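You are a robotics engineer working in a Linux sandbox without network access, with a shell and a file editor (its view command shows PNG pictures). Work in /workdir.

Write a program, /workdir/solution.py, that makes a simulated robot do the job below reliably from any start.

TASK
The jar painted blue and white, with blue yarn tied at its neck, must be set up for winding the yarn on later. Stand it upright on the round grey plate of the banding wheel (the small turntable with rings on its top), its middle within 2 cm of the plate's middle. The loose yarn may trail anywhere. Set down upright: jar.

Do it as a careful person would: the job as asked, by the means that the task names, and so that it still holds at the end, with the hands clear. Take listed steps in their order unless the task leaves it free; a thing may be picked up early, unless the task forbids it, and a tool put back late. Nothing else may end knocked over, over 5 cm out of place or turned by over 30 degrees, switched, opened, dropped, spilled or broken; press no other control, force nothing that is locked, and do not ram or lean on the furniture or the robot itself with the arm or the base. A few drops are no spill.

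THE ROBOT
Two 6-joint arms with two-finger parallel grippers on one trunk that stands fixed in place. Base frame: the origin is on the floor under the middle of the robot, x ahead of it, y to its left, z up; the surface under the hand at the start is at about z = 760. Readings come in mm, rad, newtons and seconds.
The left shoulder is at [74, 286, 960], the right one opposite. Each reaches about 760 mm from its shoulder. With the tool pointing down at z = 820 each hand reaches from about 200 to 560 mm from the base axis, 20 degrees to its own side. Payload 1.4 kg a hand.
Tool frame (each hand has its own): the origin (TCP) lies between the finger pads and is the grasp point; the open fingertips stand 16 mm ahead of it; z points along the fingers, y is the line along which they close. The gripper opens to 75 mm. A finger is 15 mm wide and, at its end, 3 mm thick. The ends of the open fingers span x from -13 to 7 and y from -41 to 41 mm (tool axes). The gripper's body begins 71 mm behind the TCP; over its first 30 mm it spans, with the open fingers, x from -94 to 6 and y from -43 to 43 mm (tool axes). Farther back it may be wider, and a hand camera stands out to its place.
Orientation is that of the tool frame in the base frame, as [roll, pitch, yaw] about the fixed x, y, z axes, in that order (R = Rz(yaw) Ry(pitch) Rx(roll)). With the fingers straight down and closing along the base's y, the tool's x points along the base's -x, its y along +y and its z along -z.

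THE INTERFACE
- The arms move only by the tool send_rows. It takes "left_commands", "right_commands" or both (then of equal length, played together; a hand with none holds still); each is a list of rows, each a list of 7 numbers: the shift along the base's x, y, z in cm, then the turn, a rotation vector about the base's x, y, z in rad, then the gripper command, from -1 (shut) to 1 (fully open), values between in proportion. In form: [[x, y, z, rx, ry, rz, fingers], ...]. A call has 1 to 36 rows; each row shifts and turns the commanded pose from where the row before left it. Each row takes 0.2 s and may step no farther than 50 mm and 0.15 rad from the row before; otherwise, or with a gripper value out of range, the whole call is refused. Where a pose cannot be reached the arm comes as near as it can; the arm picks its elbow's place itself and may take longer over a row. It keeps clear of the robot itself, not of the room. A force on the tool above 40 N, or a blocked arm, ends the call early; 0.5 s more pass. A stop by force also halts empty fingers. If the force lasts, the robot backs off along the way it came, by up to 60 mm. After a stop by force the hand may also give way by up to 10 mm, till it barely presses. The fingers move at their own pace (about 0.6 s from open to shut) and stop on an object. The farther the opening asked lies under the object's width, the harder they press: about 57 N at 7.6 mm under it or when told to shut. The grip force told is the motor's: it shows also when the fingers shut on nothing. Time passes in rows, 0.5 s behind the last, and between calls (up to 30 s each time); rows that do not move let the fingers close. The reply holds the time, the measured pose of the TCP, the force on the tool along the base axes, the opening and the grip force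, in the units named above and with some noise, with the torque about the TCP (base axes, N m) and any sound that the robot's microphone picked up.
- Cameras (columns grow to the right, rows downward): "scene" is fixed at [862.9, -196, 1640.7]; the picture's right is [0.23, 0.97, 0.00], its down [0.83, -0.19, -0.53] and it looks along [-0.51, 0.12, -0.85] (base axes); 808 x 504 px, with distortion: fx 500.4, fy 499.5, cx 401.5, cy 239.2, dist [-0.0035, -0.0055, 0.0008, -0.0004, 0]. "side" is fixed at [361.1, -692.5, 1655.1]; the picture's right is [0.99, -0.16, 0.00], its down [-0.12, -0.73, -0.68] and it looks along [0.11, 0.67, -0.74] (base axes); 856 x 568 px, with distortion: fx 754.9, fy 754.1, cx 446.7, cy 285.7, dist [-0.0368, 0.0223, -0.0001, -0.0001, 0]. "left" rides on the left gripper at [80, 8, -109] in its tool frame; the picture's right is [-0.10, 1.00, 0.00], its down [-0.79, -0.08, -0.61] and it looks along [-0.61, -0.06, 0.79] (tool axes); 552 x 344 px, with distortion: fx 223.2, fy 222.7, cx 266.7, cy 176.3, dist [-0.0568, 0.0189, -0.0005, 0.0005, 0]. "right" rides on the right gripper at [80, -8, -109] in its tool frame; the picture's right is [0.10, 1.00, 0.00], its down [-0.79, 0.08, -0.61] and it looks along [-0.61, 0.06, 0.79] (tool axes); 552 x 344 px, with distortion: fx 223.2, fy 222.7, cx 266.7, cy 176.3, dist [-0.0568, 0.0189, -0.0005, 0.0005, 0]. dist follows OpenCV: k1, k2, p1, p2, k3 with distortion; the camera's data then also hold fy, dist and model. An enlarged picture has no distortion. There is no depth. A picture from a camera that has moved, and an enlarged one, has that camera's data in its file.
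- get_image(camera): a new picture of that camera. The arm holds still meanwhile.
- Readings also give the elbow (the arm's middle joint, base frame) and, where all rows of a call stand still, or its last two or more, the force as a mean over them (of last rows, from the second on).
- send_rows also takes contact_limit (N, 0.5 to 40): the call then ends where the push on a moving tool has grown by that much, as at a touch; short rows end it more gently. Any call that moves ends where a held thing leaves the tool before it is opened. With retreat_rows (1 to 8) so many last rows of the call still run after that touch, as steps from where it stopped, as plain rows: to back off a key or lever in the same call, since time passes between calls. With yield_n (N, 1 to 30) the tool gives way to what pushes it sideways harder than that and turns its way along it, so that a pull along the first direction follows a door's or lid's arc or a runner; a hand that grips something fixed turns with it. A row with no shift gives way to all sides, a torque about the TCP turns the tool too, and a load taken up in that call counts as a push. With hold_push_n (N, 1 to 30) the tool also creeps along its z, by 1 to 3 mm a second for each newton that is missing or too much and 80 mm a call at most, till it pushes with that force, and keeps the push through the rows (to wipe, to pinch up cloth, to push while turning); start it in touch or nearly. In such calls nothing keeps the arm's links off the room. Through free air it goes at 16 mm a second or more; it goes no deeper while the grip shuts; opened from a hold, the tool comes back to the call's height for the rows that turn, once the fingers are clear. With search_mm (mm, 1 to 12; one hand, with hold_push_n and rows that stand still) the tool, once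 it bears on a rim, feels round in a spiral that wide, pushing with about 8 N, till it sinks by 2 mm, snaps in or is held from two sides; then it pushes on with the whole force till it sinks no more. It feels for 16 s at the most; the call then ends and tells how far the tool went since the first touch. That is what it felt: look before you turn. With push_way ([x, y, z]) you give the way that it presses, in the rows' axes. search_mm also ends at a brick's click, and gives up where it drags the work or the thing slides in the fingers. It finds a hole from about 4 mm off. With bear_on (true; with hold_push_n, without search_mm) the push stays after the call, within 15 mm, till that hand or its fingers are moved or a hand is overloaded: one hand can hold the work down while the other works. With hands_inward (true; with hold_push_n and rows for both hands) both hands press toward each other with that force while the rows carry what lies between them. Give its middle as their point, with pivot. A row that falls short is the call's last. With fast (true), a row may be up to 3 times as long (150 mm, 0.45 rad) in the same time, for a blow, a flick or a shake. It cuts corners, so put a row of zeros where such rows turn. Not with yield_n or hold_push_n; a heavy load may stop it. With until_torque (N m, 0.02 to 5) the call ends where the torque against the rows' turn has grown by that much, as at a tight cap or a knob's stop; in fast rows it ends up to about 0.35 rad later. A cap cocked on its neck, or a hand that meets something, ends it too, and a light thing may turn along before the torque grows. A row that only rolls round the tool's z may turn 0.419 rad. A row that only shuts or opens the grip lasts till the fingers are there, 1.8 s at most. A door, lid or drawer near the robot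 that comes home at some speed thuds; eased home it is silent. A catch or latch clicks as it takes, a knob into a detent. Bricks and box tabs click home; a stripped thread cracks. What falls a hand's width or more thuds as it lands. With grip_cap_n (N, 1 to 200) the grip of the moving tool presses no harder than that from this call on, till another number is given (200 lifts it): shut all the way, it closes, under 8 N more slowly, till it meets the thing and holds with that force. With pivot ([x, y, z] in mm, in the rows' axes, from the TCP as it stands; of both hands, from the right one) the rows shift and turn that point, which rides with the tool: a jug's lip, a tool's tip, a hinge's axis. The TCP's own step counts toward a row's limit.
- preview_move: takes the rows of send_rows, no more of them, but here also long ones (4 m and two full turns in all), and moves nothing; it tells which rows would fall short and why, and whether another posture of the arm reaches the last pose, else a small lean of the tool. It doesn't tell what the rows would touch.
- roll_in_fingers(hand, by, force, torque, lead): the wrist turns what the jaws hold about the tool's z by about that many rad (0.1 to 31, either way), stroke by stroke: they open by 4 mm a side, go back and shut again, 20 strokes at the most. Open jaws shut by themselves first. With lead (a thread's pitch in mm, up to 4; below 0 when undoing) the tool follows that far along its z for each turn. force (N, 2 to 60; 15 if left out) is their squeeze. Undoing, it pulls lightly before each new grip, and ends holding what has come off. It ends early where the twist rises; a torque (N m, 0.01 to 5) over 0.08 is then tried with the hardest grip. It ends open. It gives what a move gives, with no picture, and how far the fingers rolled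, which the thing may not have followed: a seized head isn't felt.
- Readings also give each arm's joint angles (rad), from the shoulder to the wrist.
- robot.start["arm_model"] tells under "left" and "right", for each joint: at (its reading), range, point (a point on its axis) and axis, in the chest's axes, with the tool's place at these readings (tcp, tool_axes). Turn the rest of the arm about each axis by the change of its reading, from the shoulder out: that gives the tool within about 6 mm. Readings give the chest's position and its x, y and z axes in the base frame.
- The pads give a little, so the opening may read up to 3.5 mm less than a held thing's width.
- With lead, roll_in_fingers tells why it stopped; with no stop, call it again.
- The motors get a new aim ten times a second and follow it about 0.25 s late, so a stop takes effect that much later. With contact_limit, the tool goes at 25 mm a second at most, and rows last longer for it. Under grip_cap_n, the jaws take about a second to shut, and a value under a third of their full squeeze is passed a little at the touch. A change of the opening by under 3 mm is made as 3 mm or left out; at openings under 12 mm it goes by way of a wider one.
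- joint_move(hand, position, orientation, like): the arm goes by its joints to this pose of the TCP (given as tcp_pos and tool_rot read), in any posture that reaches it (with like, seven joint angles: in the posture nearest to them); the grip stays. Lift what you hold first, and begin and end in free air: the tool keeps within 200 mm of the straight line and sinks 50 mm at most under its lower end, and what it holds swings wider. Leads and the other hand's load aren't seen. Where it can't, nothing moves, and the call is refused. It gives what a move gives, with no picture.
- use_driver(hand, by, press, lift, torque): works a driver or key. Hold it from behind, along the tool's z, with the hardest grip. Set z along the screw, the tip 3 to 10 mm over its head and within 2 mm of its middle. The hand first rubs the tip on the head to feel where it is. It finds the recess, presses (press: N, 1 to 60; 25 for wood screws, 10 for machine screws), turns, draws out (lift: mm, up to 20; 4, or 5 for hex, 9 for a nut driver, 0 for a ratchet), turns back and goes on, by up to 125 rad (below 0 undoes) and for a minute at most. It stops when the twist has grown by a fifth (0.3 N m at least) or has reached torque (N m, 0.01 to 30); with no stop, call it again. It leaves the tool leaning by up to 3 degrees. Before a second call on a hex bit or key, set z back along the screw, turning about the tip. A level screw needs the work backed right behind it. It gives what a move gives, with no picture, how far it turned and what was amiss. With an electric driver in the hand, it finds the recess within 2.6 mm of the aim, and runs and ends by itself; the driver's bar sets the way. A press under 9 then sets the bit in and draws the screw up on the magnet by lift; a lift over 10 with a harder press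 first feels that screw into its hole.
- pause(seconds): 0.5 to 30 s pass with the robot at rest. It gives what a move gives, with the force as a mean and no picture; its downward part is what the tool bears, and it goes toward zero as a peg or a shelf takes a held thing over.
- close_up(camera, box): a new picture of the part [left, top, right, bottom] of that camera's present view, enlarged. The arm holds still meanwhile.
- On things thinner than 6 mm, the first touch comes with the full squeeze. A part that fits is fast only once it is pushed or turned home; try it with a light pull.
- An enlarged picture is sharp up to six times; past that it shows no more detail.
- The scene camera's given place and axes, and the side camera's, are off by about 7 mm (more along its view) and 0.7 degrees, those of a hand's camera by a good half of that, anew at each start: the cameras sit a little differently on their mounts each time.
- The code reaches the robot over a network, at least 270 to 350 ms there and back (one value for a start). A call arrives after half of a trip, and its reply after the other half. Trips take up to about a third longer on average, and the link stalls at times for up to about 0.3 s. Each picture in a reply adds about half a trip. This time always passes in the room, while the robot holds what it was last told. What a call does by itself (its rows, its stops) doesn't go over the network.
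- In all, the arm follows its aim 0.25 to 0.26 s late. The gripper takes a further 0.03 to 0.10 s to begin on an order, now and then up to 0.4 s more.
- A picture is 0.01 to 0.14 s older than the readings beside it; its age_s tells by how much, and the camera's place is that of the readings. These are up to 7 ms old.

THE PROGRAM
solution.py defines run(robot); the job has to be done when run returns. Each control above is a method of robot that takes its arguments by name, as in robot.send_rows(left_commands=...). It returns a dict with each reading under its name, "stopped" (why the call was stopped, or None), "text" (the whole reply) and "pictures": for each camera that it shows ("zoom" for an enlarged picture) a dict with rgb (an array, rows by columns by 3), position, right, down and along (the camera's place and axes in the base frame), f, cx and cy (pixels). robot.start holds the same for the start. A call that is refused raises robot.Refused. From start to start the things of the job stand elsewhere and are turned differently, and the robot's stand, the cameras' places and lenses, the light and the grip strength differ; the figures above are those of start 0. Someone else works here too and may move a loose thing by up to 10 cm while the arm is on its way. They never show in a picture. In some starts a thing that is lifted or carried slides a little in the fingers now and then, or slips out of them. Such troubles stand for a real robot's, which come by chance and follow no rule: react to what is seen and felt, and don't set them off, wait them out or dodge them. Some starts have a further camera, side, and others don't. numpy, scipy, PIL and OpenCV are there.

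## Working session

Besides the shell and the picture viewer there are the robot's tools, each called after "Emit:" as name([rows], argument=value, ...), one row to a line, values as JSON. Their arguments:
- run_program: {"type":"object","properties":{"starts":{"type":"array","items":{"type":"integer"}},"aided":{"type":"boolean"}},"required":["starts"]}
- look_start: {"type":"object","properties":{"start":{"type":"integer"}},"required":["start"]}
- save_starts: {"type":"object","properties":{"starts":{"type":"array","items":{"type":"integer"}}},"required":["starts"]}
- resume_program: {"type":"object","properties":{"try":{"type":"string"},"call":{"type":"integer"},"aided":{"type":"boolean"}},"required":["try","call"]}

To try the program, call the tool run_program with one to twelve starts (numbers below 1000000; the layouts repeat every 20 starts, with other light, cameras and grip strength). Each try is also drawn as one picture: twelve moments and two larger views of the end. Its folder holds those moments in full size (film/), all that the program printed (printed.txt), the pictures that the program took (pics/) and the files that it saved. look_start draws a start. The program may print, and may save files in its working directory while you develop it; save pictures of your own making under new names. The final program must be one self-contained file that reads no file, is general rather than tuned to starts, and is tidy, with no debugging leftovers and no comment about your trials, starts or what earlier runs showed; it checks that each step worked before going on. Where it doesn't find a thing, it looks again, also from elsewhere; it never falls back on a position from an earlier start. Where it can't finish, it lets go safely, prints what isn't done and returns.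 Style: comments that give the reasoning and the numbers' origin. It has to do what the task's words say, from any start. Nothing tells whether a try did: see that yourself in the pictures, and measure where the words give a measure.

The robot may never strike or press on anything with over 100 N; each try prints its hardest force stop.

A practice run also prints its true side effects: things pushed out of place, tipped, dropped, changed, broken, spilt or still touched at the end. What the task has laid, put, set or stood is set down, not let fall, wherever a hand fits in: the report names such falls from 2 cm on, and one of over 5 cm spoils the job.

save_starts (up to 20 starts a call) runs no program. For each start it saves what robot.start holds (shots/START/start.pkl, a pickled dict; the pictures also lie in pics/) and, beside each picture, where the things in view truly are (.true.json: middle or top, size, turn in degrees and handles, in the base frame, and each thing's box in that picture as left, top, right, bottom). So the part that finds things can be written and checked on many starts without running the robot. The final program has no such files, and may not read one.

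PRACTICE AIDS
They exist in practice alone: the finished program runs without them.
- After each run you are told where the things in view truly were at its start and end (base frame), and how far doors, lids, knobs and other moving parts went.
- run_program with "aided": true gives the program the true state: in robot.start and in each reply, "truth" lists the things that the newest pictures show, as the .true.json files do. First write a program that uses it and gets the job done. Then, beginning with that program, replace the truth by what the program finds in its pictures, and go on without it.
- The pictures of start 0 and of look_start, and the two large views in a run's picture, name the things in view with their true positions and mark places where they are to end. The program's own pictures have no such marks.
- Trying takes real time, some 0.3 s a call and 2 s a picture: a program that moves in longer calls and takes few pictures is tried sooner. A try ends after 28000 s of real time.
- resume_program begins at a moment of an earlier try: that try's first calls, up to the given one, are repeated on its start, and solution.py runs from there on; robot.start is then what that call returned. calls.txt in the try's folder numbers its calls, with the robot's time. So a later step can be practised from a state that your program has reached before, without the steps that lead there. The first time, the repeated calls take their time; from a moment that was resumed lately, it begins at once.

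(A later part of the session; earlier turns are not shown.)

```bash
cd /workdir; ls; ls dev; wc -l dev/p1.py dev/p2.py dev/p3.py dev/dbg.py; cat dev/p1.py
```

```text
dev
pics
runs
shots
solution.py
start0
base.py
col.py
common.py
crops.py
dbg.py
fitprof.py
jm.py
kin.py
leaf.pkl
m1.png
m2.png
mont.py
ov.py
p1.py
p1_old.py
p2.py
p2_mid.py
p3.py
p3_mid.py
p3_neck.py
p3x.py
p3y.py
p3z.py
pk.py
prof.pkl
showlog.py
summ.py
t1.py
t10.py
t11.py
t12.py
t13.py
t14.py
t15.py
t2.py
t3.py
t4.py
t5.py
t6.py
t7.py
t8.py
t9.py
tips.py
tips2.py
tn.py
util.py
x1.py
x2.py
x3.py
  429 dev/p1.py
  210 dev/p2.py
  441 dev/p3.py
   44 dev/dbg.py
 1124 total
"""Stand the blue and white jar on the middle of the banding wheel.

The jar's body (81 mm) is wider than the gripper opens, so it is carried by its glass neck, with
the hand leaning forward.  Jar, plate and fingers are found by fitting their known outlines to the
pictures.  Neither the cameras' places nor the arm's readings are exact, so all that has to be
exact is measured within one picture: the neck against the fingers in the hand's camera, and the
jar's foot against the plate's rings.  Lengths are in mm, angles in rad.
"""
from dataclasses import dataclass, replace
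from itertools import product

import cv2
import numpy as np
from scipy.ndimage import map_coordinates, uniform_filter1d
from scipy.optimize import least_squares
from scipy.spatial.transform import Rotation
from scipy.special import expit

UP = np.array([0.0, 0.0, 1.0])
DEG = np.pi / 180
TABLE_Z = 760.0                       # given with the robot

# The jar, measured by fitting outlines to enlarged pictures.  Its cross-section is the rounded
# square |x|^n + |y|^n = a^n, with a and n changing over the height above its foot.
JAR_HEIGHTS = [0, 2, 5, 12, 48, 68, 76, 84, 92, 100, 108, 113, 117, 119.5, 121]
JAR_HALF_WIDTHS = [31, 34, 37, 39.8, 40.3, 39.8, 37.6, 34.7, 32.7, 32.7, 34.5, 35.7, 35.7, 34, 30]
JAR_POWER_HEIGHTS, JAR_POWERS = [60, 90, 118], [3.2, 3.2, 2.3]
PAINT_LINE = 60.0                     # blue below, white above
SHOULDER = 121.0                      # the paint ends here, and the clear neck begins
MOUTH_RADIUS = 26.5                   # of the dark hole in the white shoulder
YARN_HEIGHT, YARN_RADIUS = 125.0, 33.5   # the turns that are tied round the neck
JAR_TOP = 135.0
# The jar's x axis runs through the flat that the yarn hangs down.  The yarn is too thin to be
# found reliably, but the leaves on the white paint tell the sides apart.
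LEAVES_HEADING, LEAVES_SPAN = -80 * DEG, 116 * DEG
NECK_WIDTH = 61.0

# The wheel's plate, measured likewise.
PLATE_HEIGHT = 60.0
PLATE_RADIUS = 84.0
RING_RADII = (25.0, 45.0, 65.0)
TOUCHING = 115.0                      # jar and wheel touch at 124 mm; less what a picture is off

# An open finger's outline in the tool frame, as the hand's camera sees it: the far edge of the
# pad as (z, x) and the edge of its back as (z, y).
PAD_EDGE = np.array([[-26, -33.3], [-16, -27], [-8, -22], [0, -16.9], [6, -11.5], [12, -6.1]])
BACK_EDGE = np.array([[-30, 52.3], [-20, 47.9], [-10, 44.3], [0, 42.6], [10, 40.8], [15, 39.6]])
FINGERTIP = np.array([4.8, 39.0, 16.0])
FULL_OPENING = 75.0


# ---------------------------------------------------------------- geometry and pictures

def unit(v):
    return v / np.linalg.norm(v, axis=-1, keepdims=True)


def turn(vector):
    return Rotation.from_rotvec(vector).as_matrix()


def level(angle):
    """Horizontal unit vectors at these headings."""
    return np.stack([np.cos(angle), np.sin(angle), np.zeros_like(angle)], -1)


def heading(v):
    return np.arctan2(v[..., 1], v[..., 0])


def flat_distance(a, b):
    return float(np.linalg.norm((a - b)[:2]))


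def grid(*axes):
    return np.stack(np.meshgrid(*axes, indexing="ij"), -1).reshape(-1, len(axes))


@dataclass
class Pose:
    """A thing's place (the jar's foot, the plate's top) and axes, with the share of its outline
    that the picture confirmed."""
    at: np.ndarray
    axes: np.ndarray
    support: float = 0.0

    def point(self, height):
        return self.at + height * self.axes[:, 2]

    @property
    def tilt(self):
        return float(np.arccos(np.clip(self.axes[2, 2], -1, 1)))


UNSEEN = Pose(np.zeros(3), np.eye(3))
SURE = 0.4                            # true fits have a support over 0.5, false ones under 0.35


def surest(poses):
    return max(poses, key=lambda pose: pose.support, default=UNSEEN)


class View:
    """A picture that can be asked for its colour at points in space."""

    def __init__(self, picture, shift=0.0):
        self.picture = picture
        self.eye = np.asarray(picture["position"]) + shift
        self.axes = np.array([picture[k] for k in ("right", "down", "along")]).T
        self.rgb = cv2.GaussianBlur(picture["rgb"].astype(np.float32), (0, 0), 0.8)  # the grain

    def project(self, points):
        p = self.picture
        local = (points - self.eye) @ self.axes
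        depth = np.maximum(local[..., 2], 1.0)
        x, y = local[..., 0] / depth, local[..., 1] / depth
        k1, k2, p1, p2, k3 = p.get("dist", np.zeros(5))
        r2 = np.minimum(x * x + y * y, 2.5)      # beyond the corners the polynomial folds back
        radial = 1 + r2 * (k1 + r2 * (k2 + r2 * k3))
        u = x * radial + 2 * p1 * x * y + p2 * (r2 + 2 * x * x)
        v = y * radial + 2 * p2 * x * y + p1 * (r2 + 2 * y * y)
        return np.stack([p["cx"] + p["f"] * u, p["cy"] + p.get("fy", p["f"]) * v], -1)

    def colour(self, points):
        """Red, green and blue at the points; NaN outside the picture."""
        where = np.moveaxis(self.project(points), -1, 0)[::-1]
        return np.stack([map_coordinates(self.rgb[..., c], where, order=1, cval=np.nan)
                         for c in range(3)], -1)

    def pixel_size(self, point):
        return abs((point - self.eye) @ self.axes[:, 2]) / self.picture["f"]


def tones(rgb):
    """Log ratios, which shade and exposure hardly change: blue over green, green over red, and
    log brightness.  The first two are about (0.1, 0.15) on the white paint, (0.15, 0.7) on the
    blue paint, (-0.5, 0.2) on the cloth and (0, 0) on the plate; casts shift them by 0.07."""
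    r, g, b = np.moveaxis(np.log(rgb + 8.0), -1, 0)
    return b - g, g - r, (r + g + b) / 3


def contrast(a, b):
    """How clearly two colours differ, from 0 to 1."""
    return 1 - np.exp(-np.linalg.norm(a - b, axis=-1) / (0.1 * (a + b).mean(-1) + 10))


def mean_seen(values, least=0.3):
    """Mean over the last axis of what lies in the picture; 0 where too little does."""
    seen = np.isfinite(values)
    return np.nansum(values, -1) / np.maximum(seen.sum(-1), 1) * (seen.mean(-1) >= least)


def peaks(places, scores, count, apart):
    """The best places that lie well apart."""
    found = []
    while len(found) < count and len(scores) and scores.max() > 0:
        found.append(places[scores.argmax()])
        scores = np.where(np.linalg.norm(places - found[-1], axis=1) < apart, 0, scores)
    return found


def fit_outline(view, model, start, prior, spread, reaches):
    """Move a model from `start` till its edges lie on the picture's.

    Each edge point is searched across its edge, within a reach that shrinks from round to round.
    What the picture cannot tell is held near the pose `prior`; `spread` is how far (level, in
    height, in tilt, in turn) the thing may be expected from that.
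    """
    at, axes = start.at.copy(), start.axes.copy()
    stiffness = 1 / np.repeat(spread, [2, 1, 2, 1]) ** 2
    support = 0.0
    for reach in reaches:
        points, tangents, outward, kinds = model.edges((view.eye - at) @ axes)
        arms = points @ axes.T
        across = unit(np.cross(tangents @ axes.T, at + arms - view.eye))
        across *= np.sign(np.sum(across * (outward @ axes.T), 1))[:, None]
        step = max(0.25, view.pixel_size(at) / 2, reach / 20)
        half = int(np.ceil(reach / step))
        band = max(3, round(model.band / step)) | 1
        offsets = step * np.arange(-half - 2 * band, half + 2 * band + 1)
        line = view.colour((at + arms)[:, None] + across[:, None] * offsets[:, None])
        seen = np.isfinite(line).all((1, 2))
        if seen.sum() < 0.25 * len(seen):
            return Pose(at, axes)
        line, arms, across, kinds = line[seen], arms[seen], across[seen], kinds[seen]
        smooth = uniform_filter1d(line, band, axis=1)

        def beside(colours, by):
            return colours[:, 2 * band + by:2 * band + by + 2 * half + 1]

        match = model.match(kinds, {k: beside(smooth, k * band) for k in range(-2, 3)},
                            {k: beside(line, 2 * k) for k in range(-1, 2)})
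        found = offsets[2 * band + match.argmax(1)]
        strong = (match.max(1) > 0.25) & (abs(found) < half * step)
        slopes = np.hstack([across, np.cross(arms, across)])
        drift = np.r_[at - prior.at, Rotation.from_matrix(axes @ prior.axes.T).as_rotvec()]
        noise = max(reach / 4, view.pixel_size(at) / 2)
        change = np.zeros(6)
        for scale in (4, 2, 1, 1, 1):
            # Yarn and leaves give false edges: a point counts less the farther it is off.
            # Neighbours share their errors, so about five points count as one measurement.
            miss = found - slopes @ change
            weight = strong / (1 + (miss / (scale * noise)) ** 2) ** 2 / (5 * noise ** 2)
            change = np.linalg.solve((slopes.T * weight) @ slopes + np.diag(stiffness),
                                     (slopes.T * weight) @ found - stiffness * drift)
        at, axes = at + change[:3], turn(change[3:]) @ axes
        close = abs(found - slopes @ change) < max(0.8, view.pixel_size(at))
        support = (strong & close).sum() / max(len(found), 0.5 * len(seen))
    return Pose(at, axes, float(support))


# ---------------------------------------------------------------- the jar

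class Jar:
    WHITE, BLUE, PAINT, MOUTH, YARN = range(5)
    band = 1.5                        # the colours on both sides of an edge are means over this

    @staticmethod
    def radius(height, angle):
        n = np.interp(height, JAR_POWER_HEIGHTS, JAR_POWERS)
        return (np.interp(height, JAR_HEIGHTS, JAR_HALF_WIDTHS)
                / (abs(np.cos(angle)) ** n + abs(np.sin(angle)) ** n) ** (1 / n))

    def surface(self, height, angle):
        return self.radius(height, angle)[..., None] * level(angle) + height[..., None] * UP

    def __init__(self):
        heights = np.r_[0, 1, 2, 3.5, np.arange(5, 117, 2.5), 117, 118.5, 120, SHOULDER]
        height, angle = np.meshgrid(heights, np.linspace(0, 2 * np.pi, 97), indexing="ij")
        self.mesh = self.surface(height, angle)
        self.normals = unit(np.cross(np.gradient(self.mesh, axis=1),
                                     np.gradient(self.mesh, axis=0)))
        self.normals[0], self.normals[-1] = -UP, UP

    def hidden(self, points, eye, along):
        """Whether the sight line through each point meets the jar at these distances."""
        p = points[:, None] + unit(eye - points)[:, None] * along[:, None]
        within = np.hypot(p[..., 0], p[..., 1]) < self.radius(p[..., 2], heading(p)) - 0.5
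        return (within & (p[..., 2] > 0.5) & (p[..., 2] < SHOULDER - 0.5)).any(1)

    def edges(self, eye):
        """Points, tangents, outward directions and kinds of the edges that show from `eye`."""
        facing = np.sum((eye - self.mesh) * self.normals, -1)
        both = np.concatenate([self.mesh, self.normals], -1)
        grazed = []
        for a, b in ((np.s_[:, :-1], np.s_[:, 1:]), (np.s_[:-1], np.s_[1:])):
            flips = facing[a] * facing[b] < 0
            share = (facing[a][flips] / (facing[a][flips] - facing[b][flips]))[:, None]
            grazed.append((1 - share) * both[a][flips] + share * both[b][flips])
        rim, normals = np.hsplit(np.concatenate(grazed), 2)
        # Through the neck and its yarn the shoulder's far edge doesn't show clearly.
        keep = ~self.hidden(rim, eye, np.arange(-130, 131, 6.0))
        keep &= (rim[:, 2] < SHOULDER - 4) | (eye[2] < SHOULDER)
        rim, normals = rim[keep], normals[keep]

        angle = np.linspace(0, 2 * np.pi, 96, endpoint=False)
        paint = self.surface(np.full_like(angle, PAINT_LINE), angle)
        along_paint = np.roll(paint, -1, 0) - np.roll(paint, 1, 0)
        shown = np.sum(unit(np.cross(along_paint, UP)) * unit(eye - paint), 1) > 0.12
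        paint, along_paint = paint[shown], along_paint[shown]

        # The mouth shows as a dark ellipse only from above.
        radial = level(angle[::2] if unit(eye - SHOULDER * UP)[2] > 0.15 else angle[:0])
        mouth = MOUTH_RADIUS * radial + (SHOULDER - 0.5) * UP

        # Of the yarn round the neck, only the near side is seen without glass before it.
        near = level(heading(eye) + np.linspace(-60, 60, 25) * DEG)
        yarn = YARN_RADIUS * near + YARN_HEIGHT * UP
        return (np.concatenate([rim, paint, mouth, yarn]),
                np.concatenate([np.cross(normals, eye - rim), along_paint,
                                np.cross(UP, radial), np.cross(UP, near)]),
                np.concatenate([normals, np.tile(UP, (len(paint), 1)), radial,
                                np.tile(UP, (len(yarn), 1))]),
                np.r_[np.where(rim[:, 2] > PAINT_LINE, self.WHITE, self.BLUE),
                      np.repeat([self.PAINT, self.MOUTH, self.YARN],
                                [len(paint), len(mouth), len(yarn)])])

    def match(self, kinds, broad, fine):
        """How well each place on the search lines looks like its kind of edge.  The broad colours
        choose the edge, the fine change between them places it; -1 is inside and 1 outside."""
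        blue_in, teal_in, light_in = tones(broad[-1])
        blue_out, teal_out, light_out = tones(broad[1])
        sharp = contrast(fine[-1], fine[1])
        # The jar is bluer than all that lies behind it, even a grey wall.
        outline = (expit((blue_in + 0.02) / 0.03) * expit((blue_in - blue_out - 0.03) / 0.02)
                   * expit((0.1 - blue_out) / 0.03) * sharp)
        # Yarn that hangs beside the jar lies between its two paints in tone.
        white = outline * expit((0.32 - teal_in) / 0.03)
        blue = outline * expit((teal_in - 0.48) / 0.04)
        paint = (expit((teal_in - teal_out - 0.2) / 0.04) * expit(blue_out / 0.03)
                 * expit((light_out - light_in) / 0.05) * sharp)
        mouth = (expit((light_out - light_in - 0.1) / 0.05) * expit((blue_out + 0.03) / 0.03)
                 * expit((blue_in + 0.1) / 0.03) * sharp)
        blue_on, teal_on, _ = tones(broad[0])
        ridge = teal_on - (tones(broad[-2])[1] + tones(broad[2])[1]) / 2
        yarn = np.tanh(ridge / 0.2) * expit((blue_on - 0.08) / 0.03) * expit((0.6 - teal_on) / 0.04)
        return np.choose(kinds[:, None], [white, blue, paint, mouth, yarn])

    @staticmethod
    def likeness(view, feet):
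        """For a jar standing at each place: is there blue paint below, bluish white above, a
        darker mouth, and no more jar to its sides?"""
        toward = heading(view.eye - feet)[:, None]

        def sample(radius, heights, angles):
            height, angle = grid(heights, angles).T
            return tones(view.colour(feet[:, None] + radius * level(toward + angle * DEG)
                                     + height[:, None] * UP))

        blue, teal, _ = sample(40, [15, 32, 50], [-50, -25, 0, 25, 50])
        foot = expit((teal - 0.35) / 0.06) * expit(blue / 0.04) * expit((0.42 - blue) / 0.04)
        blue, teal, light = sample(35, [72, 86, 100, 114], [-60, -30, 0, 30, 60])
        body = expit((blue - 0.01) / 0.03) * expit((0.4 - teal) / 0.08)
        blue, _, dark = sample(12, [SHOULDER], [0, 90, 180, 270])
        mouth = expit((blue + 0.05) / 0.04) * expit((mean_seen(light)[:, None] - dark) / 0.15)
        blue, teal, _ = sample(56, [15, 45, 80, 115], [-90, 90])
        beside = 1 - expit((blue - 0.03) / 0.03) * expit((teal - 0.08) / 0.04)
        return ((mean_seen(foot) + 0.15) * mean_seen(body) * (mean_seen(mouth) + 0.5)
                * (mean_seen(beside) + 0.2))

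    def leaves(self, view, jar):
        """How much better the painted leaves fit this pose, or its half turn, than the two
        quarter turns that have the same outline."""
        rows = (self.mesh[:, 0, 2] > 66) & (self.mesh[:, 0, 2] < 102)
        points, eye = self.mesh[rows], (view.eye - jar.at) @ jar.axes
        light = tones(view.colour(jar.at + points @ jar.axes.T))[2]
        shown = np.isfinite(light) & (np.sum(unit(eye - points) * self.normals[rows], -1) > 0.2)
        shown[shown] = ~self.hidden(points[shown], eye, np.arange(6, 60, 6))
        white = np.where(shown, light, 0).max(0)
        # Leaves cover about a third of their zone; shade darkens the white by up to 0.35.
        dark = expit((white - light - 0.45) / 0.07)[shown] - 0.12
        angle = heading(points[shown]) - LEAVES_HEADING
        fits = [dark @ (np.cos(angle - k * np.pi / 2) > np.cos(LEAVES_SPAN / 2)) for k in range(4)]
        return max(fits[::2]) - max(fits[1::2])

    def find(self, view, feet, spread, tries=3):
        """The best fit of a standing jar near any of these places."""
        blue, _, _ = tones(view.colour(feet + 90 * UP))
        likely = feet[blue > -0.1]
        yaws = turn(np.outer([0, 30, 60], UP) * DEG)          # the body repeats every 90 degrees

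        def fit(foot, axes):
            prior = Pose(np.r_[foot[:2], np.median(feet[:, 2])], axes)
            return fit_outline(view, self, Pose(foot, axes), prior, (*spread, 1.0),
                               (20, 14, 10, 7, 5, 4, 3, 3))

        places = peaks(likely, self.likeness(view, likely), tries, 50)
        best = surest(fit(foot, axes) for foot in places for axes in yaws)
        if 0.1 < best.support < 0.65:
            # Where little of the jar is in view, the fit may have caught on a neighbouring edge.
            around = best.at + 15 * level(np.arange(6) * np.pi / 3)
            best = surest([best, *(fit(foot, yaws[k % 3]) for k, foot in enumerate(around))])
        return best


# ---------------------------------------------------------------- the plate

class Plate:
    RING, RIM = range(2)
    band = 1.5

    def edges(self, _):
        radial = level(np.linspace(0, 2 * np.pi, 60, endpoint=False))
        radii = np.repeat([*RING_RADII, PLATE_RADIUS], len(radial))
        radial = np.tile(radial, (len(RING_RADII) + 1, 1))
        return (radii[:, None] * radial, np.cross(UP, radial), radial,
                np.where(radii < PLATE_RADIUS, self.RING, self.RIM))

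    @staticmethod
    def grey(rgb):
        """The metal mirrors the lamps, so it may be anything from mid grey to pure white."""
        blue, teal, light = tones(rgb)
        return (expit((0.17 - abs(blue)) / 0.025) * expit((0.15 - abs(teal)) / 0.025)
                * expit((light - 4.2) / 0.1))

    def match(self, kinds, broad, fine):
        inside, outside = broad[-1], broad[1]
        darker = np.minimum(inside.mean(-1), outside.mean(-1)) / (fine[0].mean(-1) + 1) - 1
        ring = np.tanh(darker / 0.06) * self.grey(inside) * self.grey(outside)
        rim = self.grey(inside) * contrast(fine[-1], fine[1]) * contrast(inside, outside)
        return np.choose(kinds[:, None], [ring, rim])

    def likeness(self, view, tops):
        """For a plate at each place: is it grey within its rim, and different beyond?"""
        radial = level(np.linspace(0, 2 * np.pi, 20, endpoint=False))
        within, inner, outer = (view.colour(tops[:, None] + radius * radial)
                                for radius in (55, PLATE_RADIUS - 8, PLATE_RADIUS + 8))
        return mean_seen(self.grey(within) * self.grey(inner) * contrast(inner, outer), 0.5)

    def find(self, view, tops, spread, tries=3):
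        """The best fit of the plate near any of these places."""
        cross = 55 * level(np.arange(4) * np.pi / 2)
        likely = tops[mean_seen(self.grey(view.colour(tops[:, None] + cross))) > 0.3]

        def fit(top):
            prior = Pose(np.r_[top[:2], np.median(tops[:, 2])], np.eye(3))
            return fit_outline(view, self, Pose(top, np.eye(3)), prior, (*spread, 1.0),
                               (9, 7, 5, 4, 3))

        return surest(map(fit, peaks(likely, self.likeness(view, likely), tries, 40)))


JAR, PLATE = Jar(), Plate()


# ---------------------------------------------------------------- the hand camera's mount

def mount_error(view, tcp, axes):
    """How far the hand's camera sits from its given place, in tool axes, and how clear the fit is.

    The error is some 4 mm, too much for a neck that is 14 mm high.  The open fingers are always
    in view, so their outline is shifted till it parts dark finger from lighter ground best.
    """
    def finger_edge(grow):
        z = np.linspace(-22, 11, 14)
        pad = np.c_[np.interp(z, *PAD_EDGE.T), np.full_like(z, FULL_OPENING / 2 - grow), z]
        back = np.c_[np.full_like(z, 6.0), np.interp(z, *BACK_EDGE.T) + grow, z]
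        tip = FINGERTIP + grow * np.array([0.6, 0, 0.8]) + np.outer([-0.5, 0, 0.5], [0, 1, 0])
        one = np.concatenate([pad, back, tip])
        return np.concatenate([one, one * [1, -1, 1]])

    error, clarity = np.zeros(3), 0.0
    for step in (1.5, 0.6, 0.2):
        errors = error + step * grid(*[np.arange(-8, 9)] * 3)
        inner, outer = (view.colour(tcp + (finger_edge(grow) - errors[:, None]) @ axes.T)[..., 1]
                        for grow in np.array([-1, 1]) * max(step, 0.7))
        scores = mean_seen(np.tanh(4 * (outer - inner) / (outer + inner + 10)))
        error, clarity = errors[scores.argmax()], scores.max()
    return error, float(clarity)
```

```bash
cd /workdir; cat dev/p2.py; cat dev/dbg.py
```

```text
# ---------------------------------------------------------------- the arms

class Setback(Exception):
    """A step did not work; the job goes on from a fresh look."""


def tool_axes(toward, lean, up=UP):
    """Fingers that point along a heading, `lean` off straight down, and close level."""
    y = unit(np.cross(up, level(toward)))
    z = np.sin(lean) * np.cross(y, up) - np.cos(lean) * up
    return np.column_stack([np.cross(y, z), y, z])


class Arm:
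    def __init__(self, robot, name):
        self.robot, self.name = robot, name
        self.reading = robot.start
        self.grip = 1.0
        model = robot.start["arm_model"][name]
        chest, origin = np.array(robot.start["chest axes"]), robot.start["chest position"]
        moving = np.diff(model["range"])[:, 0] > 0
        self.rest, self.range = np.array(model["at"])[moving], np.array(model["range"])[moving]
        self.joint_points = np.array(model["point"])[moving] @ chest + origin
        self.joint_axes = unit(np.array(model["axis"])[moving] @ chest)
        self.rest_tcp = model["tcp"] @ chest + origin
        self.rest_axes = (model["tool_axes"] @ chest).T
        self.base = self.joint_points[0]

    @property
    def tcp(self):
        return np.array(self.reading[self.name + "_tcp_pos"])

    @property
    def axes(self):
        return Rotation.from_euler("xyz", self.reading[self.name + "_tool_rot"]).as_matrix()

    @property
    def width(self):
        return self.reading[self.name + "_width"]

    def toward(self, point):
        return heading(point - self.base)

    def posture(self, tcp, axes):
        """The joint angles that come nearest to a pose, and by how much they miss it."""
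        def miss(joints):
            at, turned = self.rest_tcp, self.rest_axes
            turns = turn(self.joint_axes * (joints - self.rest)[:, None])
            for point, rotation in zip(self.joint_points[::-1], turns[::-1]):
                at, turned = point + rotation @ (at - point), rotation @ turned
            return np.r_[at - tcp, 200 * Rotation.from_matrix(turned @ axes.T).as_rotvec()]

        low, high = self.range[:, 0] + 0.05, self.range[:, 1] - 0.05
        fit = least_squares(miss, np.clip(self.rest, low + 0.1, high - 0.1), bounds=(low, high),
                            ftol=1e-3, max_nfev=30)
        return fit.x, np.linalg.norm(fit.fun)

    def reaches(self, tcp, axes, spare):
        """Whether the joints can take this pose, even if it lay `spare` farther out."""
        return self.posture(tcp + spare * level(self.toward(tcp)), axes)[1] < 0.5

    def send(self, rows):
        """Play rows of shift (mm) and turn; any stop is a setback."""
        commands = [[*np.divide(row[:3], 10), *row[3:], self.grip] for row in rows]
        self.reading = self.robot.send_rows(
            **{self.name + "_commands": np.array(commands, float).tolist()})
        if self.reading["stopped"]:
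            raise Setback(f"the {self.name} arm stopped: {self.reading['stopped']}")

    def move(self, tcp, axes=None, pace=30.0):
        """Add to the command what the hand lacks of a pose, along a straight line, easing in and
        out; `pace` is the longest row.  Near full stretch a short way takes a long turn of the
        elbow, and the arm swings on unless that stays under 0.05 rad a row."""
        axes = self.axes if axes is None else axes
        step = np.r_[tcp - self.tcp, Rotation.from_matrix(axes @ self.axes.T).as_rotvec()]
        bending = abs(self.posture(tcp, axes)[0] - self.posture(self.tcp, self.axes)[0]).max()
        need = max(np.linalg.norm(step[:3]) / pace, 300 * np.linalg.norm(step[3:]) / pace,
                   bending / 0.05)
        count = int(np.clip(np.ceil(need * np.pi / 2), 1, 35))
        shares = -np.diff(np.cos(np.linspace(0, np.pi, count + 1))) / 2
        self.send([*np.outer(shares, step), np.zeros(6)])

    def set_grip(self, grip):
        self.grip = grip
        self.send([np.zeros(6)] * 3)


# ---------------------------------------------------------------- the cameras

TABLE = grid(np.arange(200, 1000, 6.0), np.arange(-600, 600, 6.0), [TABLE_Z])
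JAR_BOX = grid([-55, 55], [-55, 55], [-10, JAR_TOP + 10])
PLATE_BOX = grid([-95, 95], [-95, 95], [0])


def around(place, span, rises=(0,)):
    steps = np.arange(-span, span + 1, 5.0)
    return place + grid(steps, steps, rises)


def enlarge(robot, name, view, points):
    """A new, enlarged picture of what shows these points in `view`; None if too little does."""
    where, size = view.project(points), view.rgb.shape[1::-1]
    low, high = np.clip(where.min(0), 0, size), np.clip(where.max(0), 0, size)
    if min(high - low) < 20:
        return None
    reply = robot.close_up(camera=name, box=[int(edge) for edge in (*low, *high)])
    return View(reply["pictures"]["zoom"], view.eye - view.picture["position"])


class HandCamera:
    """What it sees is placed by the arm's readings, and so shares their errors: aiming the hand
    at such a place brings the fingers to the thing itself."""

    def __init__(self, arm):
        self.arm = arm
        self.mount, self.clarity = np.zeros(3), 0.0
        self.close = None
        self.last = arm.robot.start["pictures"][arm.name], arm.tcp, arm.axes

    def whole(self):
        arm = self.arm
        picture = arm.robot.get_image(camera=arm.name)["pictures"][arm.name]
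        if arm.width > FULL_OPENING - 1:
            mount, clarity = mount_error(View(picture), arm.tcp, arm.axes)
            if clarity > self.clarity:
                self.mount, self.clarity = mount, clarity
        return View(picture, arm.axes @ self.mount)

    def enlarged(self, points):
        arm, (picture, tcp, axes) = self.arm, self.last
        since = arm.axes @ axes.T
        now = {key: since @ picture[key] for key in ("right", "down", "along")}
        now["position"] = arm.tcp + since @ (picture["position"] - tcp)
        return enlarge(arm.robot, arm.name, View(picture | now, arm.axes @ self.mount), points)

    def search(self, places):
        """The jar anywhere among these places.  The readings may put it 30 mm too high or low."""
        places = np.concatenate([places + rise * UP for rise in (-30, -15, 0, 15, 30)])
        return JAR.find(self.whole(), places, (50, 20, 4 * DEG))

    def track(self, jar):
        """The jar close to where it is expected."""
        across = np.outer([-65, 65], self.arm.axes[:, 1])
        box = np.concatenate([jar.point(height) + across for height in (-10, JAR_TOP + 15)])
        self.close = self.enlarged(box)
        if self.close is None:
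            return Pose(jar.at, jar.axes)

        def fit(offset):
            return fit_outline(self.close, JAR, Pose(jar.at + offset, jar.axes), jar,
                               (15, 15, 1.5 * DEG, 5 * DEG), (14, 10, 7, 5, 4, 3, 2))

        best = fit(0)
        if best.support < 0.55:
            best = surest([best, *map(fit, np.concatenate([10 * np.eye(3), -10 * np.eye(3)]))])
        return best


class FixedCamera:
    """Its given place is some 7 mm and 0.7 degrees off.  That shifts all that it sees alike, so
    the way from the jar to the plate is still exact."""

    def __init__(self, robot, name):
        self.robot, self.name = robot, name
        self.view = self.close = None
        self.plate = UNSEEN

    def look(self):
        """Take a picture, and tell whether it shows the plate.  Glare washes the rings out of
        the whole picture, but less so out of an enlarged one."""
        self.view = View(self.robot.get_image(camera=self.name)["pictures"][self.name])
        rough = PLATE.find(self.view, TABLE + PLATE_HEIGHT * UP, (50, 7, DEG))
        for guess in (rough, self.plate):
            close = guess.support > 0.1 and self.enlarged(guess.at + PLATE_BOX)
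            if not close:
                continue
            plate = PLATE.find(close, around(guess.at, 20), (30, 7, DEG), 1)
            note('plate', self.name, rough, plate)
            # Behind hand and jar little may show of it, but enough to tell that it hasn't moved.
            if plate.support > SURE / 2 and flat_distance(plate.at, self.plate.at) < 6:
                self.plate = surest([self.plate, plate])
                return True
            if plate.support > SURE:
                self.plate = plate
                return True
        return False

    def enlarged(self, points):
        self.close = enlarge(self.robot, self.name, self.view, points)
        return self.close

    def jar_near(self, foot, span):
        """The jar within `span` of a place, from an enlarged picture."""
        close = self.enlarged(foot + JAR_BOX * [1 + span / 80, 1 + span / 80, 1])
        return JAR.find(close, around(foot, span), (30, 4, 4 * DEG), 2) if close else UNSEEN

    def survey(self):
        """The standing jar and the plate."""
        seen = self.look()
        plate = self.plate if seen else UNSEEN
        jar = JAR.find(self.view, TABLE, (50, 7, DEG))
        # Taken to stand on the table, a jar on the plate would seem to stand within the wheel.
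        if jar.support > SURE / 2 and flat_distance(jar.at, plate.at) > TOUCHING:
            jar = self.jar_near(jar.at, 15)
            if jar.support > SURE:
                return jar, plate
        jar = self.jar_near(plate.at, 70) if plate.support else UNSEEN
        return jar if flat_distance(jar.at, plate.at) < PLATE_RADIUS else UNSEEN, plate


# ---- development only
import pickle
np.set_printoptions(precision=1, suppress=True, linewidth=200)
LOG, STATE = [], {}
def note(*items):
    out = []
    for x in items:
        if isinstance(x, Pose): out.append('<%s t%s s%.2f>' % (x.at, x.axes[:2, 2] / DEG, x.support))
        elif isinstance(x, float): out.append('%.1f' % x)
        else: out.append(str(x))
    print('%5.1f' % STATE.get('t', 0), *out, STATE.pop('T', ''))
_track = HandCamera.track
_enl = HandCamera.enlarged
def enl(self, pts):
    STATE['v'] = _enl(self, pts); return STATE['v']
def track(self, jar):
    fit = _track(self, jar); v = STATE['v']
    if v is not None: LOG.append((v.picture, v.eye, jar.at, jar.axes, fit.at, fit.axes, fit.support, self.arm.tcp, self.arm.axes))
    return fit
HandCamera.track, HandCamera.enlarged = track, enl
class Spy:
    def __init__(self, robot): self._r = robot
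    def __getattr__(self, k):
        f = getattr(self._r, k)
        if not callable(f) or isinstance(f, type): return f
        def g(**kw):
            rep = f(**kw); STATE['t'] = rep.get('time', STATE.get('t', 0))
            if 'sound' in rep.get('text', '').lower() or 'short' in rep.get('text', '').lower(): print('   TEXT', [l for l in rep['text'].split('\n') if 'sound' in l.lower() or 'short' in l.lower()])
            for t in rep.get('truth', []):
                if t['name'] == 'leaf-patterned jar': STATE['T'] = 'T%s %s %s' % (t['centre'][:2], t['foot_top_z'][0], t['tilt'])
            return rep
        return g
_run = run
def run(robot):
    import io, contextlib, traceback
    buf = io.StringIO()
    with contextlib.redirect_stdout(buf):
        try: _run(Spy(robot))
        except Exception: traceback.print_exc(file=buf)
    open('trace.txt', 'w').write(buf.getvalue())
    pickle.dump(LOG, open('log.pkl', 'wb'))
    print('\n'.join(l[:150] for l in buf.getvalue().split('\n') if l and not l[:5].strip().replace('.', '').isdigit()))
```

```bash
cd /workdir; cat dev/p3.py
```

```text
# ---------------------------------------------------------------- where to take the jar

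@dataclass
class Grip:
    pad: tuple                        # the point between the pads (tool axes) that goes ...
    height: float                     # ... on the jar's axis at this height
    sink: float                       # the last part of the way, which is straight down
    widths: tuple                     # what the shut fingers should read


# The shoulder's upright sides are the only sure hold: the pads reach 15 mm down past its corner.
# It is 73 mm wide across the flats and too wide across the corners.  Across the flat that the yarn
# hangs down, yarn and shoulder jam even in the open fingers.  So the fingers point along its x.
SHOULDER_GRIP = Grip((-5, 0, -5), 116.0, 28.0, (70.0, 74.7))
# The neck can be taken from any side, but is short and tapers, so any slide ends in a fall.  It
# serves to turn or shift the jar just clear of what it stands on.
NECK_GRIP = Grip((6, 0, 7), 130.0, 0.0, (59.0, 70.0))

# A flatter hand reaches farther, but brings its camera, which hangs under it, nearer the wheel.
# Each lean comes with what it costs in the choice of a plan.
LEANS = [(lean * DEG, (lean - 55) ** 2 / 40 * DEG) for lean in range(55, 86, 5)]
CAMERA = np.array([80.0, 0.0, -109.0])   # in tool axes, given with the robot
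# Reach to spare, and what it costs to do with so little: near full stretch the arm sways.
SPARES = ((50.0, 0.0), (35.0, 8 * DEG), (20.0, 30 * DEG))

CLEARANCE = 28.0                      # under the carried jar: the readings' heights err by 15 mm
BESIDE = 165.0                        # from the plate's middle, 30 mm clear of the jar's corners
CENTRED = 13.0                        # the task's 20 mm, less what a picture may be off


@dataclass
class Plan:
    arm: Arm
    grip: Grip
    toward: float
    lean: float
    turn_to: tuple = None             # place and heading to put the jar down in, if not the plate

    def pose(self, jar, short=0.0, above=0.0):
        up = jar.axes[:, 2]
        axes = tool_axes(self.toward, self.lean, up)
        aim = jar.point(self.grip.height + above) - short * np.cross(axes[:, 1], up)
        return aim - axes @ self.grip.pad, axes

    def works(self, jar, plate, spare, foot, swing=0.0):
        """Whether the hand can hold the jar with its foot there, and keep its camera off the
        wheel; `swing` is its heading against the line from its shoulder."""
        there = replace(self, toward=self.arm.toward(foot) + swing)
        tcp, axes = there.pose(Pose(foot, jar.axes))
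        camera = tcp + axes @ CAMERA
        over_plate = (camera - foot) @ jar.axes[:, 2] + foot[2] - plate.at[2]
        return ((over_plate > 35 or flat_distance(camera, plate.at) > PLATE_RADIUS + 45)
                and self.arm.reaches(tcp, axes, spare))

    def error(self, jar):
        """How far the fingers are beyond, beside and above their place on the jar."""
        arm, up = self.arm, jar.axes[:, 2]
        ahead = unit(np.cross(arm.axes[:, 1], up))
        off = arm.tcp + arm.axes @ self.grip.pad - jar.point(self.grip.height)
        return off @ np.column_stack([ahead, np.cross(up, ahead), up])


def askew(jar, toward):
    """The turn from a heading to the jar's x axis, either way along it."""
    return (heading(jar.axes[:, 0]) - toward + np.pi / 2) % np.pi - np.pi / 2


def on_plate(jar):
    return jar.at[2] > TABLE_Z + PLATE_HEIGHT / 2


def beside(middle, place, distance=BESIDE):
    """The spot beside the wheel on the side of a place."""
    return np.r_[middle[:2], place[2]] + distance * level(heading(place - middle))


def plan_lift(arms, jar, plate, grip):
    """The easiest way to take the jar to the plate with this grip, if there is any."""
    options = []
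    for arm, slant, (lean, flat), (spare, tight) in product(
            arms, (0, 6 * DEG, 12 * DEG), LEANS, SPARES):
        off = askew(jar, arm.toward(jar.at)) * (grip is SHOULDER_GRIP)
        swing = off - np.clip(off, -slant, slant)
        if abs(swing) < 45 * DEG:
            options.append((flat + tight + slant + abs(swing) / 4, arm, lean, swing, spare))
    way = [plate.at + CLEARANCE * UP]
    if not on_plate(jar):
        way += [beside(plate.at, jar.at) + (CLEARANCE + rise) * UP for rise in (0, PLATE_HEIGHT)]
    for _, arm, lean, swing, spare in sorted(options, key=lambda option: option[0]):
        plan = Plan(arm, grip, arm.toward(jar.at) + swing, lean)
        if (plan.works(jar, plate, spare, jar.at, swing)
                and all(plan.works(jar, plate, spare, foot) for foot in way)):
            return plan
    return None


def plan_turn(arms, jar, plate):
    """The easiest way to turn the jar by its neck, so that the shoulder can be taken next.  The
    hand takes it swung to one side and puts it down swung to the other, nearer by if need be."""
    options = []
    for arm, pull, most, (lean, flat), (spare, tight) in product(
            arms, (0, 50, 100), np.array([[30, 40], [15, 40], [0, 40]]) * DEG, LEANS, SPARES):
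        place = jar.at - pull * level(arm.toward(jar.at))
        place = beside(plate.at, place, max(BESIDE, flat_distance(place, plate.at)))
        off = askew(jar, arm.toward(jar.at))
        first = np.clip(off / 2, -most[0], most[0])
        last = np.clip(first - off, -most[1], most[1])
        # A far jar is best brought nearer in any case.
        far = max(flat_distance(place, arm.base) - 600, 0) / 300
        cost = flat + tight + abs(off - first + last) / 2 + pull / 1000 + far
        options.append((cost, arm, lean, spare, first, place, last))
    for _, arm, lean, spare, first, place, last in sorted(options, key=lambda option: option[0]):
        plan = Plan(arm, NECK_GRIP, arm.toward(jar.at) + first, lean,
                    (place, arm.toward(place) + last))
        if (plan.works(jar, plate, spare, jar.at, first)
                and plan.works(jar, plate, spare, place, last)):
            return plan
    return None


def choose_plan(arms, jar, plate):
    plan = plan_lift(arms, jar, plate, SHOULDER_GRIP)
    if plan is None and not on_plate(jar):
        plan = plan_turn(arms, jar, plate)
    plan = plan or plan_lift(arms, jar, plate, NECK_GRIP)
    if plan is None:
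        raise Setback("the jar or the plate is out of reach")
    return plan


# ---------------------------------------------------------------- taking and carrying

# Stations of the approach, as (short of the jar, above its neck).  Each joint trails its command
# by up to 10 mm's worth in the way it last went, so every step advances: no joint turns back,
# and small corrections are then followed exactly.
APPROACH = ((90, 25), (45, 16), (18, 7), (3, 2))
SLID = 9.0                            # after a longer slide the pads hold only the corner


class Hand(Arm):
    def __init__(self, robot, name):
        super().__init__(robot, name)
        self.camera = HandCamera(self)

    def park(self):
        """Out of the other arm's way and of the cameras' sight, as high as at the start.  The way
        there begins upward: drawn straight back, the hand would first dip onto the jar."""
        side = np.sign(self.base[1])
        if side * self.tcp[1] > 400 and self.tcp[0] < 320:
            return
        if self.tcp[2] < 1020:
            self.move(self.tcp + 30 * UP, pace=15)
            self.move(self.tcp + 30 * UP - 90 * level(self.toward(self.tcp)))
        self.move(np.array([250.0, side * 470, 1020]), tool_axes(side * 0.3, 0.0))

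    def look_at(self, place):
        """Go above and before a place, from where the hand's camera sees a whole jar there."""
        toward = self.toward(place)
        axes = tool_axes(toward, 35 * DEG)
        for back in range(150, 500, 20):
            tcp = place + 240 * UP - back * level(toward)
            if self.reaches(tcp, axes, 35):
                break
        self.move(tcp, axes)

    def sight(self, expected):
        """Go and see the jar with the hand's own camera."""
        self.look_at(expected.at)
        jar = self.camera.search(around(expected.at, 50))
        jar = self.camera.track(jar) if jar.support > SURE / 2 else jar
        note('far', jar, self.camera.mount, self.camera.clarity)
        # Cameras and readings disagree by up to 25 mm.
        if jar.support < SURE or flat_distance(jar.at, expected.at) > 40:
            raise Setback("the jar is no longer where it was seen")
        return jar

    def approach(self, plan, jar):
        """Bring the open fingers round the neck, looking again at each station."""
        for short, above in APPROACH:
            self.move(*plan.pose(jar, short, plan.grip.sink + above), pace=30 if short > 50 else 8)
            jar = self.camera.track(jar)
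            note('approach', short, jar, plan.error(jar), 'yaw %.0f' % (askew(jar, plan.toward) / DEG))
            if jar.support < SURE:
                raise Setback("the jar is no longer where it was seen")
        return jar


class Load:
    """The jar between the fingers of a hand, placed by the arm's readings."""

    def __init__(self, plan, jar):
        self.plan, self.hand = plan, plan.arm
        self.table = jar.at[2] - on_plate(jar) * PLATE_HEIGHT
        self.upright = self.hand.axes
        self.in_hand = self.from_hand(jar)

    def from_hand(self, jar):
        hand = self.hand
        return Pose((jar.at - hand.tcp) @ hand.axes, hand.axes.T @ jar.axes)

    @property
    def jar(self):
        hand = self.hand
        return Pose(hand.tcp + hand.axes @ self.in_hand.at, hand.axes @ self.in_hand.axes)

    @property
    def height(self):
        return self.jar.at[2] - self.table

    @property
    def held(self):
        return self.hand.grip < 0 and self.hand.width > NECK_GRIP.widths[0] - 4

    def look(self):
        """See where the jar now sits in the fingers, and tell whether it is there at all."""
        jar = self.hand.camera.track(self.jar)
        note('look', jar, self.plan.error(jar), self.hand.width)
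        if jar.support > SURE:
            self.in_hand = self.from_hand(jar)
        return jar.support > SURE

    def check(self):
        self.look()
        if self.plan.error(self.jar)[2] > SLID or self.hand.width < self.plan.grip.widths[0]:
            raise Setback("the jar has slid in the fingers")

    def take(self):
        hand, plan, jar = self.hand, self.plan, self.jar
        for _ in range(8):
            above = plan.error(jar)[2]
            if above < 2.5:
                break
            hand.move(*plan.pose(jar, above=max(above - 8, 0)), pace=5)
            note('sink', plan.error(jar), hand.width)
        self.in_hand = self.from_hand(jar)
        beyond, aside, above = plan.error(jar)
        if abs(beyond) > 8 or abs(aside) > 4 or above > 4:
            raise Setback("the fingers did not get to their place on the jar")
        hand.set_grip(-1.0)
        self.upright = hand.axes
        self.look()
        if not plan.grip.widths[0] < hand.width < plan.grip.widths[1]:
            raise Setback("the fingers did not get a good grip on the jar")

    def move(self, place, height, toward=None, pace=20.0):
        """Take the upright jar's foot to a place and a height above the table."""
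        if toward is not None:
            self.upright = turn((toward - heading(self.upright[:, 2])) * UP) @ self.upright
        foot = np.r_[place[:2], self.table + height]
        self.hand.move(foot - self.upright @ self.in_hand.at, self.upright, pace)
        note('carry', self.jar.at - foot, self.height, self.hand.width)
        if self.hand.grip < 0 and not self.held:
            raise Setback("the jar slipped out of the fingers")

    def rise(self, place, by):
        """The jar's weight bends the arm by some 25 mm and the wrist by 5 degrees.  In small
        steps that is made good before it drags the jar about."""
        goal = self.height + by
        for _ in range(12):
            self.move(place, self.height + 12, pace=8)
            if self.height > goal:
                return
        raise Setback("the hand did not come up")

    def set_down(self, place, floor):
        """Lower the jar till the hand stops following: the force reading, with its friction, is
        too rough to feel a jar of 3 N land."""
        if self.height > floor + CLEARANCE + 10:
            self.move(place, floor + CLEARANCE)
        heights = [self.height]
        for _ in range(24):
            self.move(place, self.height - 6, pace=4)
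            heights.append(self.height)
            # The first 20 mm of command only take up the joints' friction.
            if len(heights) > 6 and heights[-4] - heights[-1] < 2.5:
                break
        # Take the last push back, or the opened hand would drop onto the shoulder.
        self.hand.send([[0, 0, 5, 0, 0, 0]] * 2)

    def release(self):
        """Open and rise.  The fingers have only 1 mm to spare on each side, so look whether the
        jar has stayed behind."""
        self.hand.set_grip(1.0)
        place, floor = self.jar.at, self.height
        for _ in range(3):
            self.rise(place, 40)
            if not self.look() or self.plan.error(self.jar)[2] > 25:
                return
            self.set_down(place, floor)
        raise Stuck("the jar is jammed in the open fingers")


# ---------------------------------------------------------------- the job

class Stuck(Exception):
    """The job can't go on."""


def sided(jar, sights):
    """The jar with its x axis through the yarn's flat, by all that these pictures show."""
    vote = sum(JAR.leaves(view, seen) * np.cos(2 * askew(seen, heading(jar.axes[:, 0])))
               for view, seen in sights)
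    note('sided', [round(JAR.leaves(view, seen) * np.cos(2 * askew(seen, heading(jar.axes[:, 0])))) for view, seen in sights])
    return jar if vote > 0 else replace(jar, axes=jar.axes @ turn(np.pi / 2 * UP))


class Job:
    def __init__(self, robot):
        self.hands = [Hand(robot, name) for name in ("left", "right")]
        self.cameras = [FixedCamera(robot, name) for name in ("scene", "side")
                        if name in robot.start["pictures"]]
        self.sights = []              # enlarged pictures of the standing jar, with its pose in each
        self.middle = None            # of the plate, in the working arm's readings
        self.set_down = False

    def survey(self):
        """The jar and the plate, if possible as one and the same camera sees them."""
        seen = [camera.survey() for camera in self.cameras]
        for sight in seen: note('survey', *sight)
        self.sights = [(camera.close, jar) for camera, (jar, _) in zip(self.cameras, seen)
                       if jar.support > SURE]
        jar, plate = max(seen, key=lambda both: min(pose.support for pose in both))
        if min(jar.support, plate.support) < SURE:
            jar, plate = map(surest, zip(*seen))
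        return sided(jar, self.sights), plate

    def aim(self, load):
        """Place the plate anew, by the way to it from the held jar that the cameras see."""
        foot, ways, places = load.jar.at, [], []
        for camera in self.cameras:
            if camera.look():
                plate = camera.plate.at
                jar = camera.jar_near(np.r_[foot[:2], plate[2] - PLATE_HEIGHT + load.height], 40)
                note('way', camera.name, jar, plate - jar.at)
                places.append(plate)
                if jar.support > SURE:
                    ways.append(plate - jar.at)
        if places:
            self.middle = foot + np.mean(ways, 0) if ways else np.mean(places, 0)
        return flat_distance(foot, self.middle)

    def lift(self, load):
        """Take the jar just off the table, and a little away from the wheel."""
        away = level(heading(load.jar.at - self.middle))
        load.rise(load.jar.at + 6 * away * (load.height < PLATE_HEIGHT / 2), 10)
        load.check()

    def bring_beside(self, load):
        """Stay low, where a slip does no harm, and rise only beside the wheel."""
        load.move(load.jar.at, CLEARANCE)
        for _ in range(3):
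            spot = beside(self.middle, load.jar.at)
            load.move(spot, CLEARANCE, load.hand.toward(spot))
            if abs(self.aim(load) - BESIDE) < 25:
                break
        load.check()
        spot = load.jar.at
        for _ in range(3):
            load.move(spot, PLATE_HEIGHT + CLEARANCE + 5)
            load.check()
            if load.height > PLATE_HEIGHT + CLEARANCE - 5:
                return
        raise Setback("the jar could not be lifted above the plate")

    def stand_on_plate(self, load):
        for _ in range(4):
            load.move(self.middle, PLATE_HEIGHT + CLEARANCE, load.hand.toward(self.middle), pace=25)
            load.look()
            if self.aim(load) < 15:
                load.set_down(self.middle, PLATE_HEIGHT)
                self.set_down = True
                return
        raise Setback("the jar could not be brought over the plate's middle")

    def put_down(self, load):
        """After a setback, stand the jar on what is under it, but not on the plate's rim."""
        place, floor = load.jar.at, 0.0
        distance = flat_distance(place, self.middle)
        if distance < PLATE_RADIUS / 2:
            floor = PLATE_HEIGHT
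        elif distance < BESIDE - 25 and load.height > PLATE_HEIGHT / 2:
            place = beside(self.middle, place)
            load.move(place, load.height)
        load.set_down(place, floor)

    def carry(self, load):
        """Take the jar to where its plan says."""
        load.take()
        self.set_down = False
        from_table = load.height < PLATE_HEIGHT / 2
        self.aim(load)
        self.lift(load)
        if load.plan.turn_to:
            place, toward = load.plan.turn_to
            load.move(place, CLEARANCE * 0.7, toward, pace=15)
            load.set_down(place, 0.0)
            return
        if from_table:
            self.bring_beside(load)
        self.stand_on_plate(load)

    def move_jar(self, jar, plate):
        hand, load = choose_plan(self.hands, jar, plate).arm, None
        self.hands[hand is self.hands[0]].park()
        try:
            seen = hand.sight(jar)
            seen = sided(seen, [*self.sights, (hand.camera.close, seen)])
            self.middle = plate.at + seen.at - jar.at
            plan = choose_plan([hand], seen, replace(plate, at=self.middle))
            note('plan', hand.name, plan.grip.height, plan.lean / DEG, (plan.toward - hand.toward(seen.at)) / DEG, plan.turn_to and (plan.turn_to[0] - seen.at, (plan.turn_to[1] - plan.toward) / DEG))
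            load = Load(plan, hand.approach(plan, seen))
            self.carry(load)
        except Setback as setback:
            print("SETBACK", str(setback)[-95:], hand.reading['time'], load and round(load.height))
            hand.send([np.zeros(6)] * 2)
            if load and load.held:
                try:
                    self.put_down(load)
                except Setback as setback:
                    print("SETBACK2", str(setback)[-95:])
        if load:
            load.release()
        hand.park()

    def run(self):
        for _ in range(10):
            jar, plate = self.survey()
            if min(jar.support, plate.support) < SURE:
                print("not found")
                return
            if self.set_down and on_plate(jar) and flat_distance(jar.at, plate.at) < CENTRED:
                print("done", round(flat_distance(jar.at, plate.at), 1))
                return
            self.move_jar(jar, plate)
        print("not done")


def run(robot):
    Job(robot).run()
```

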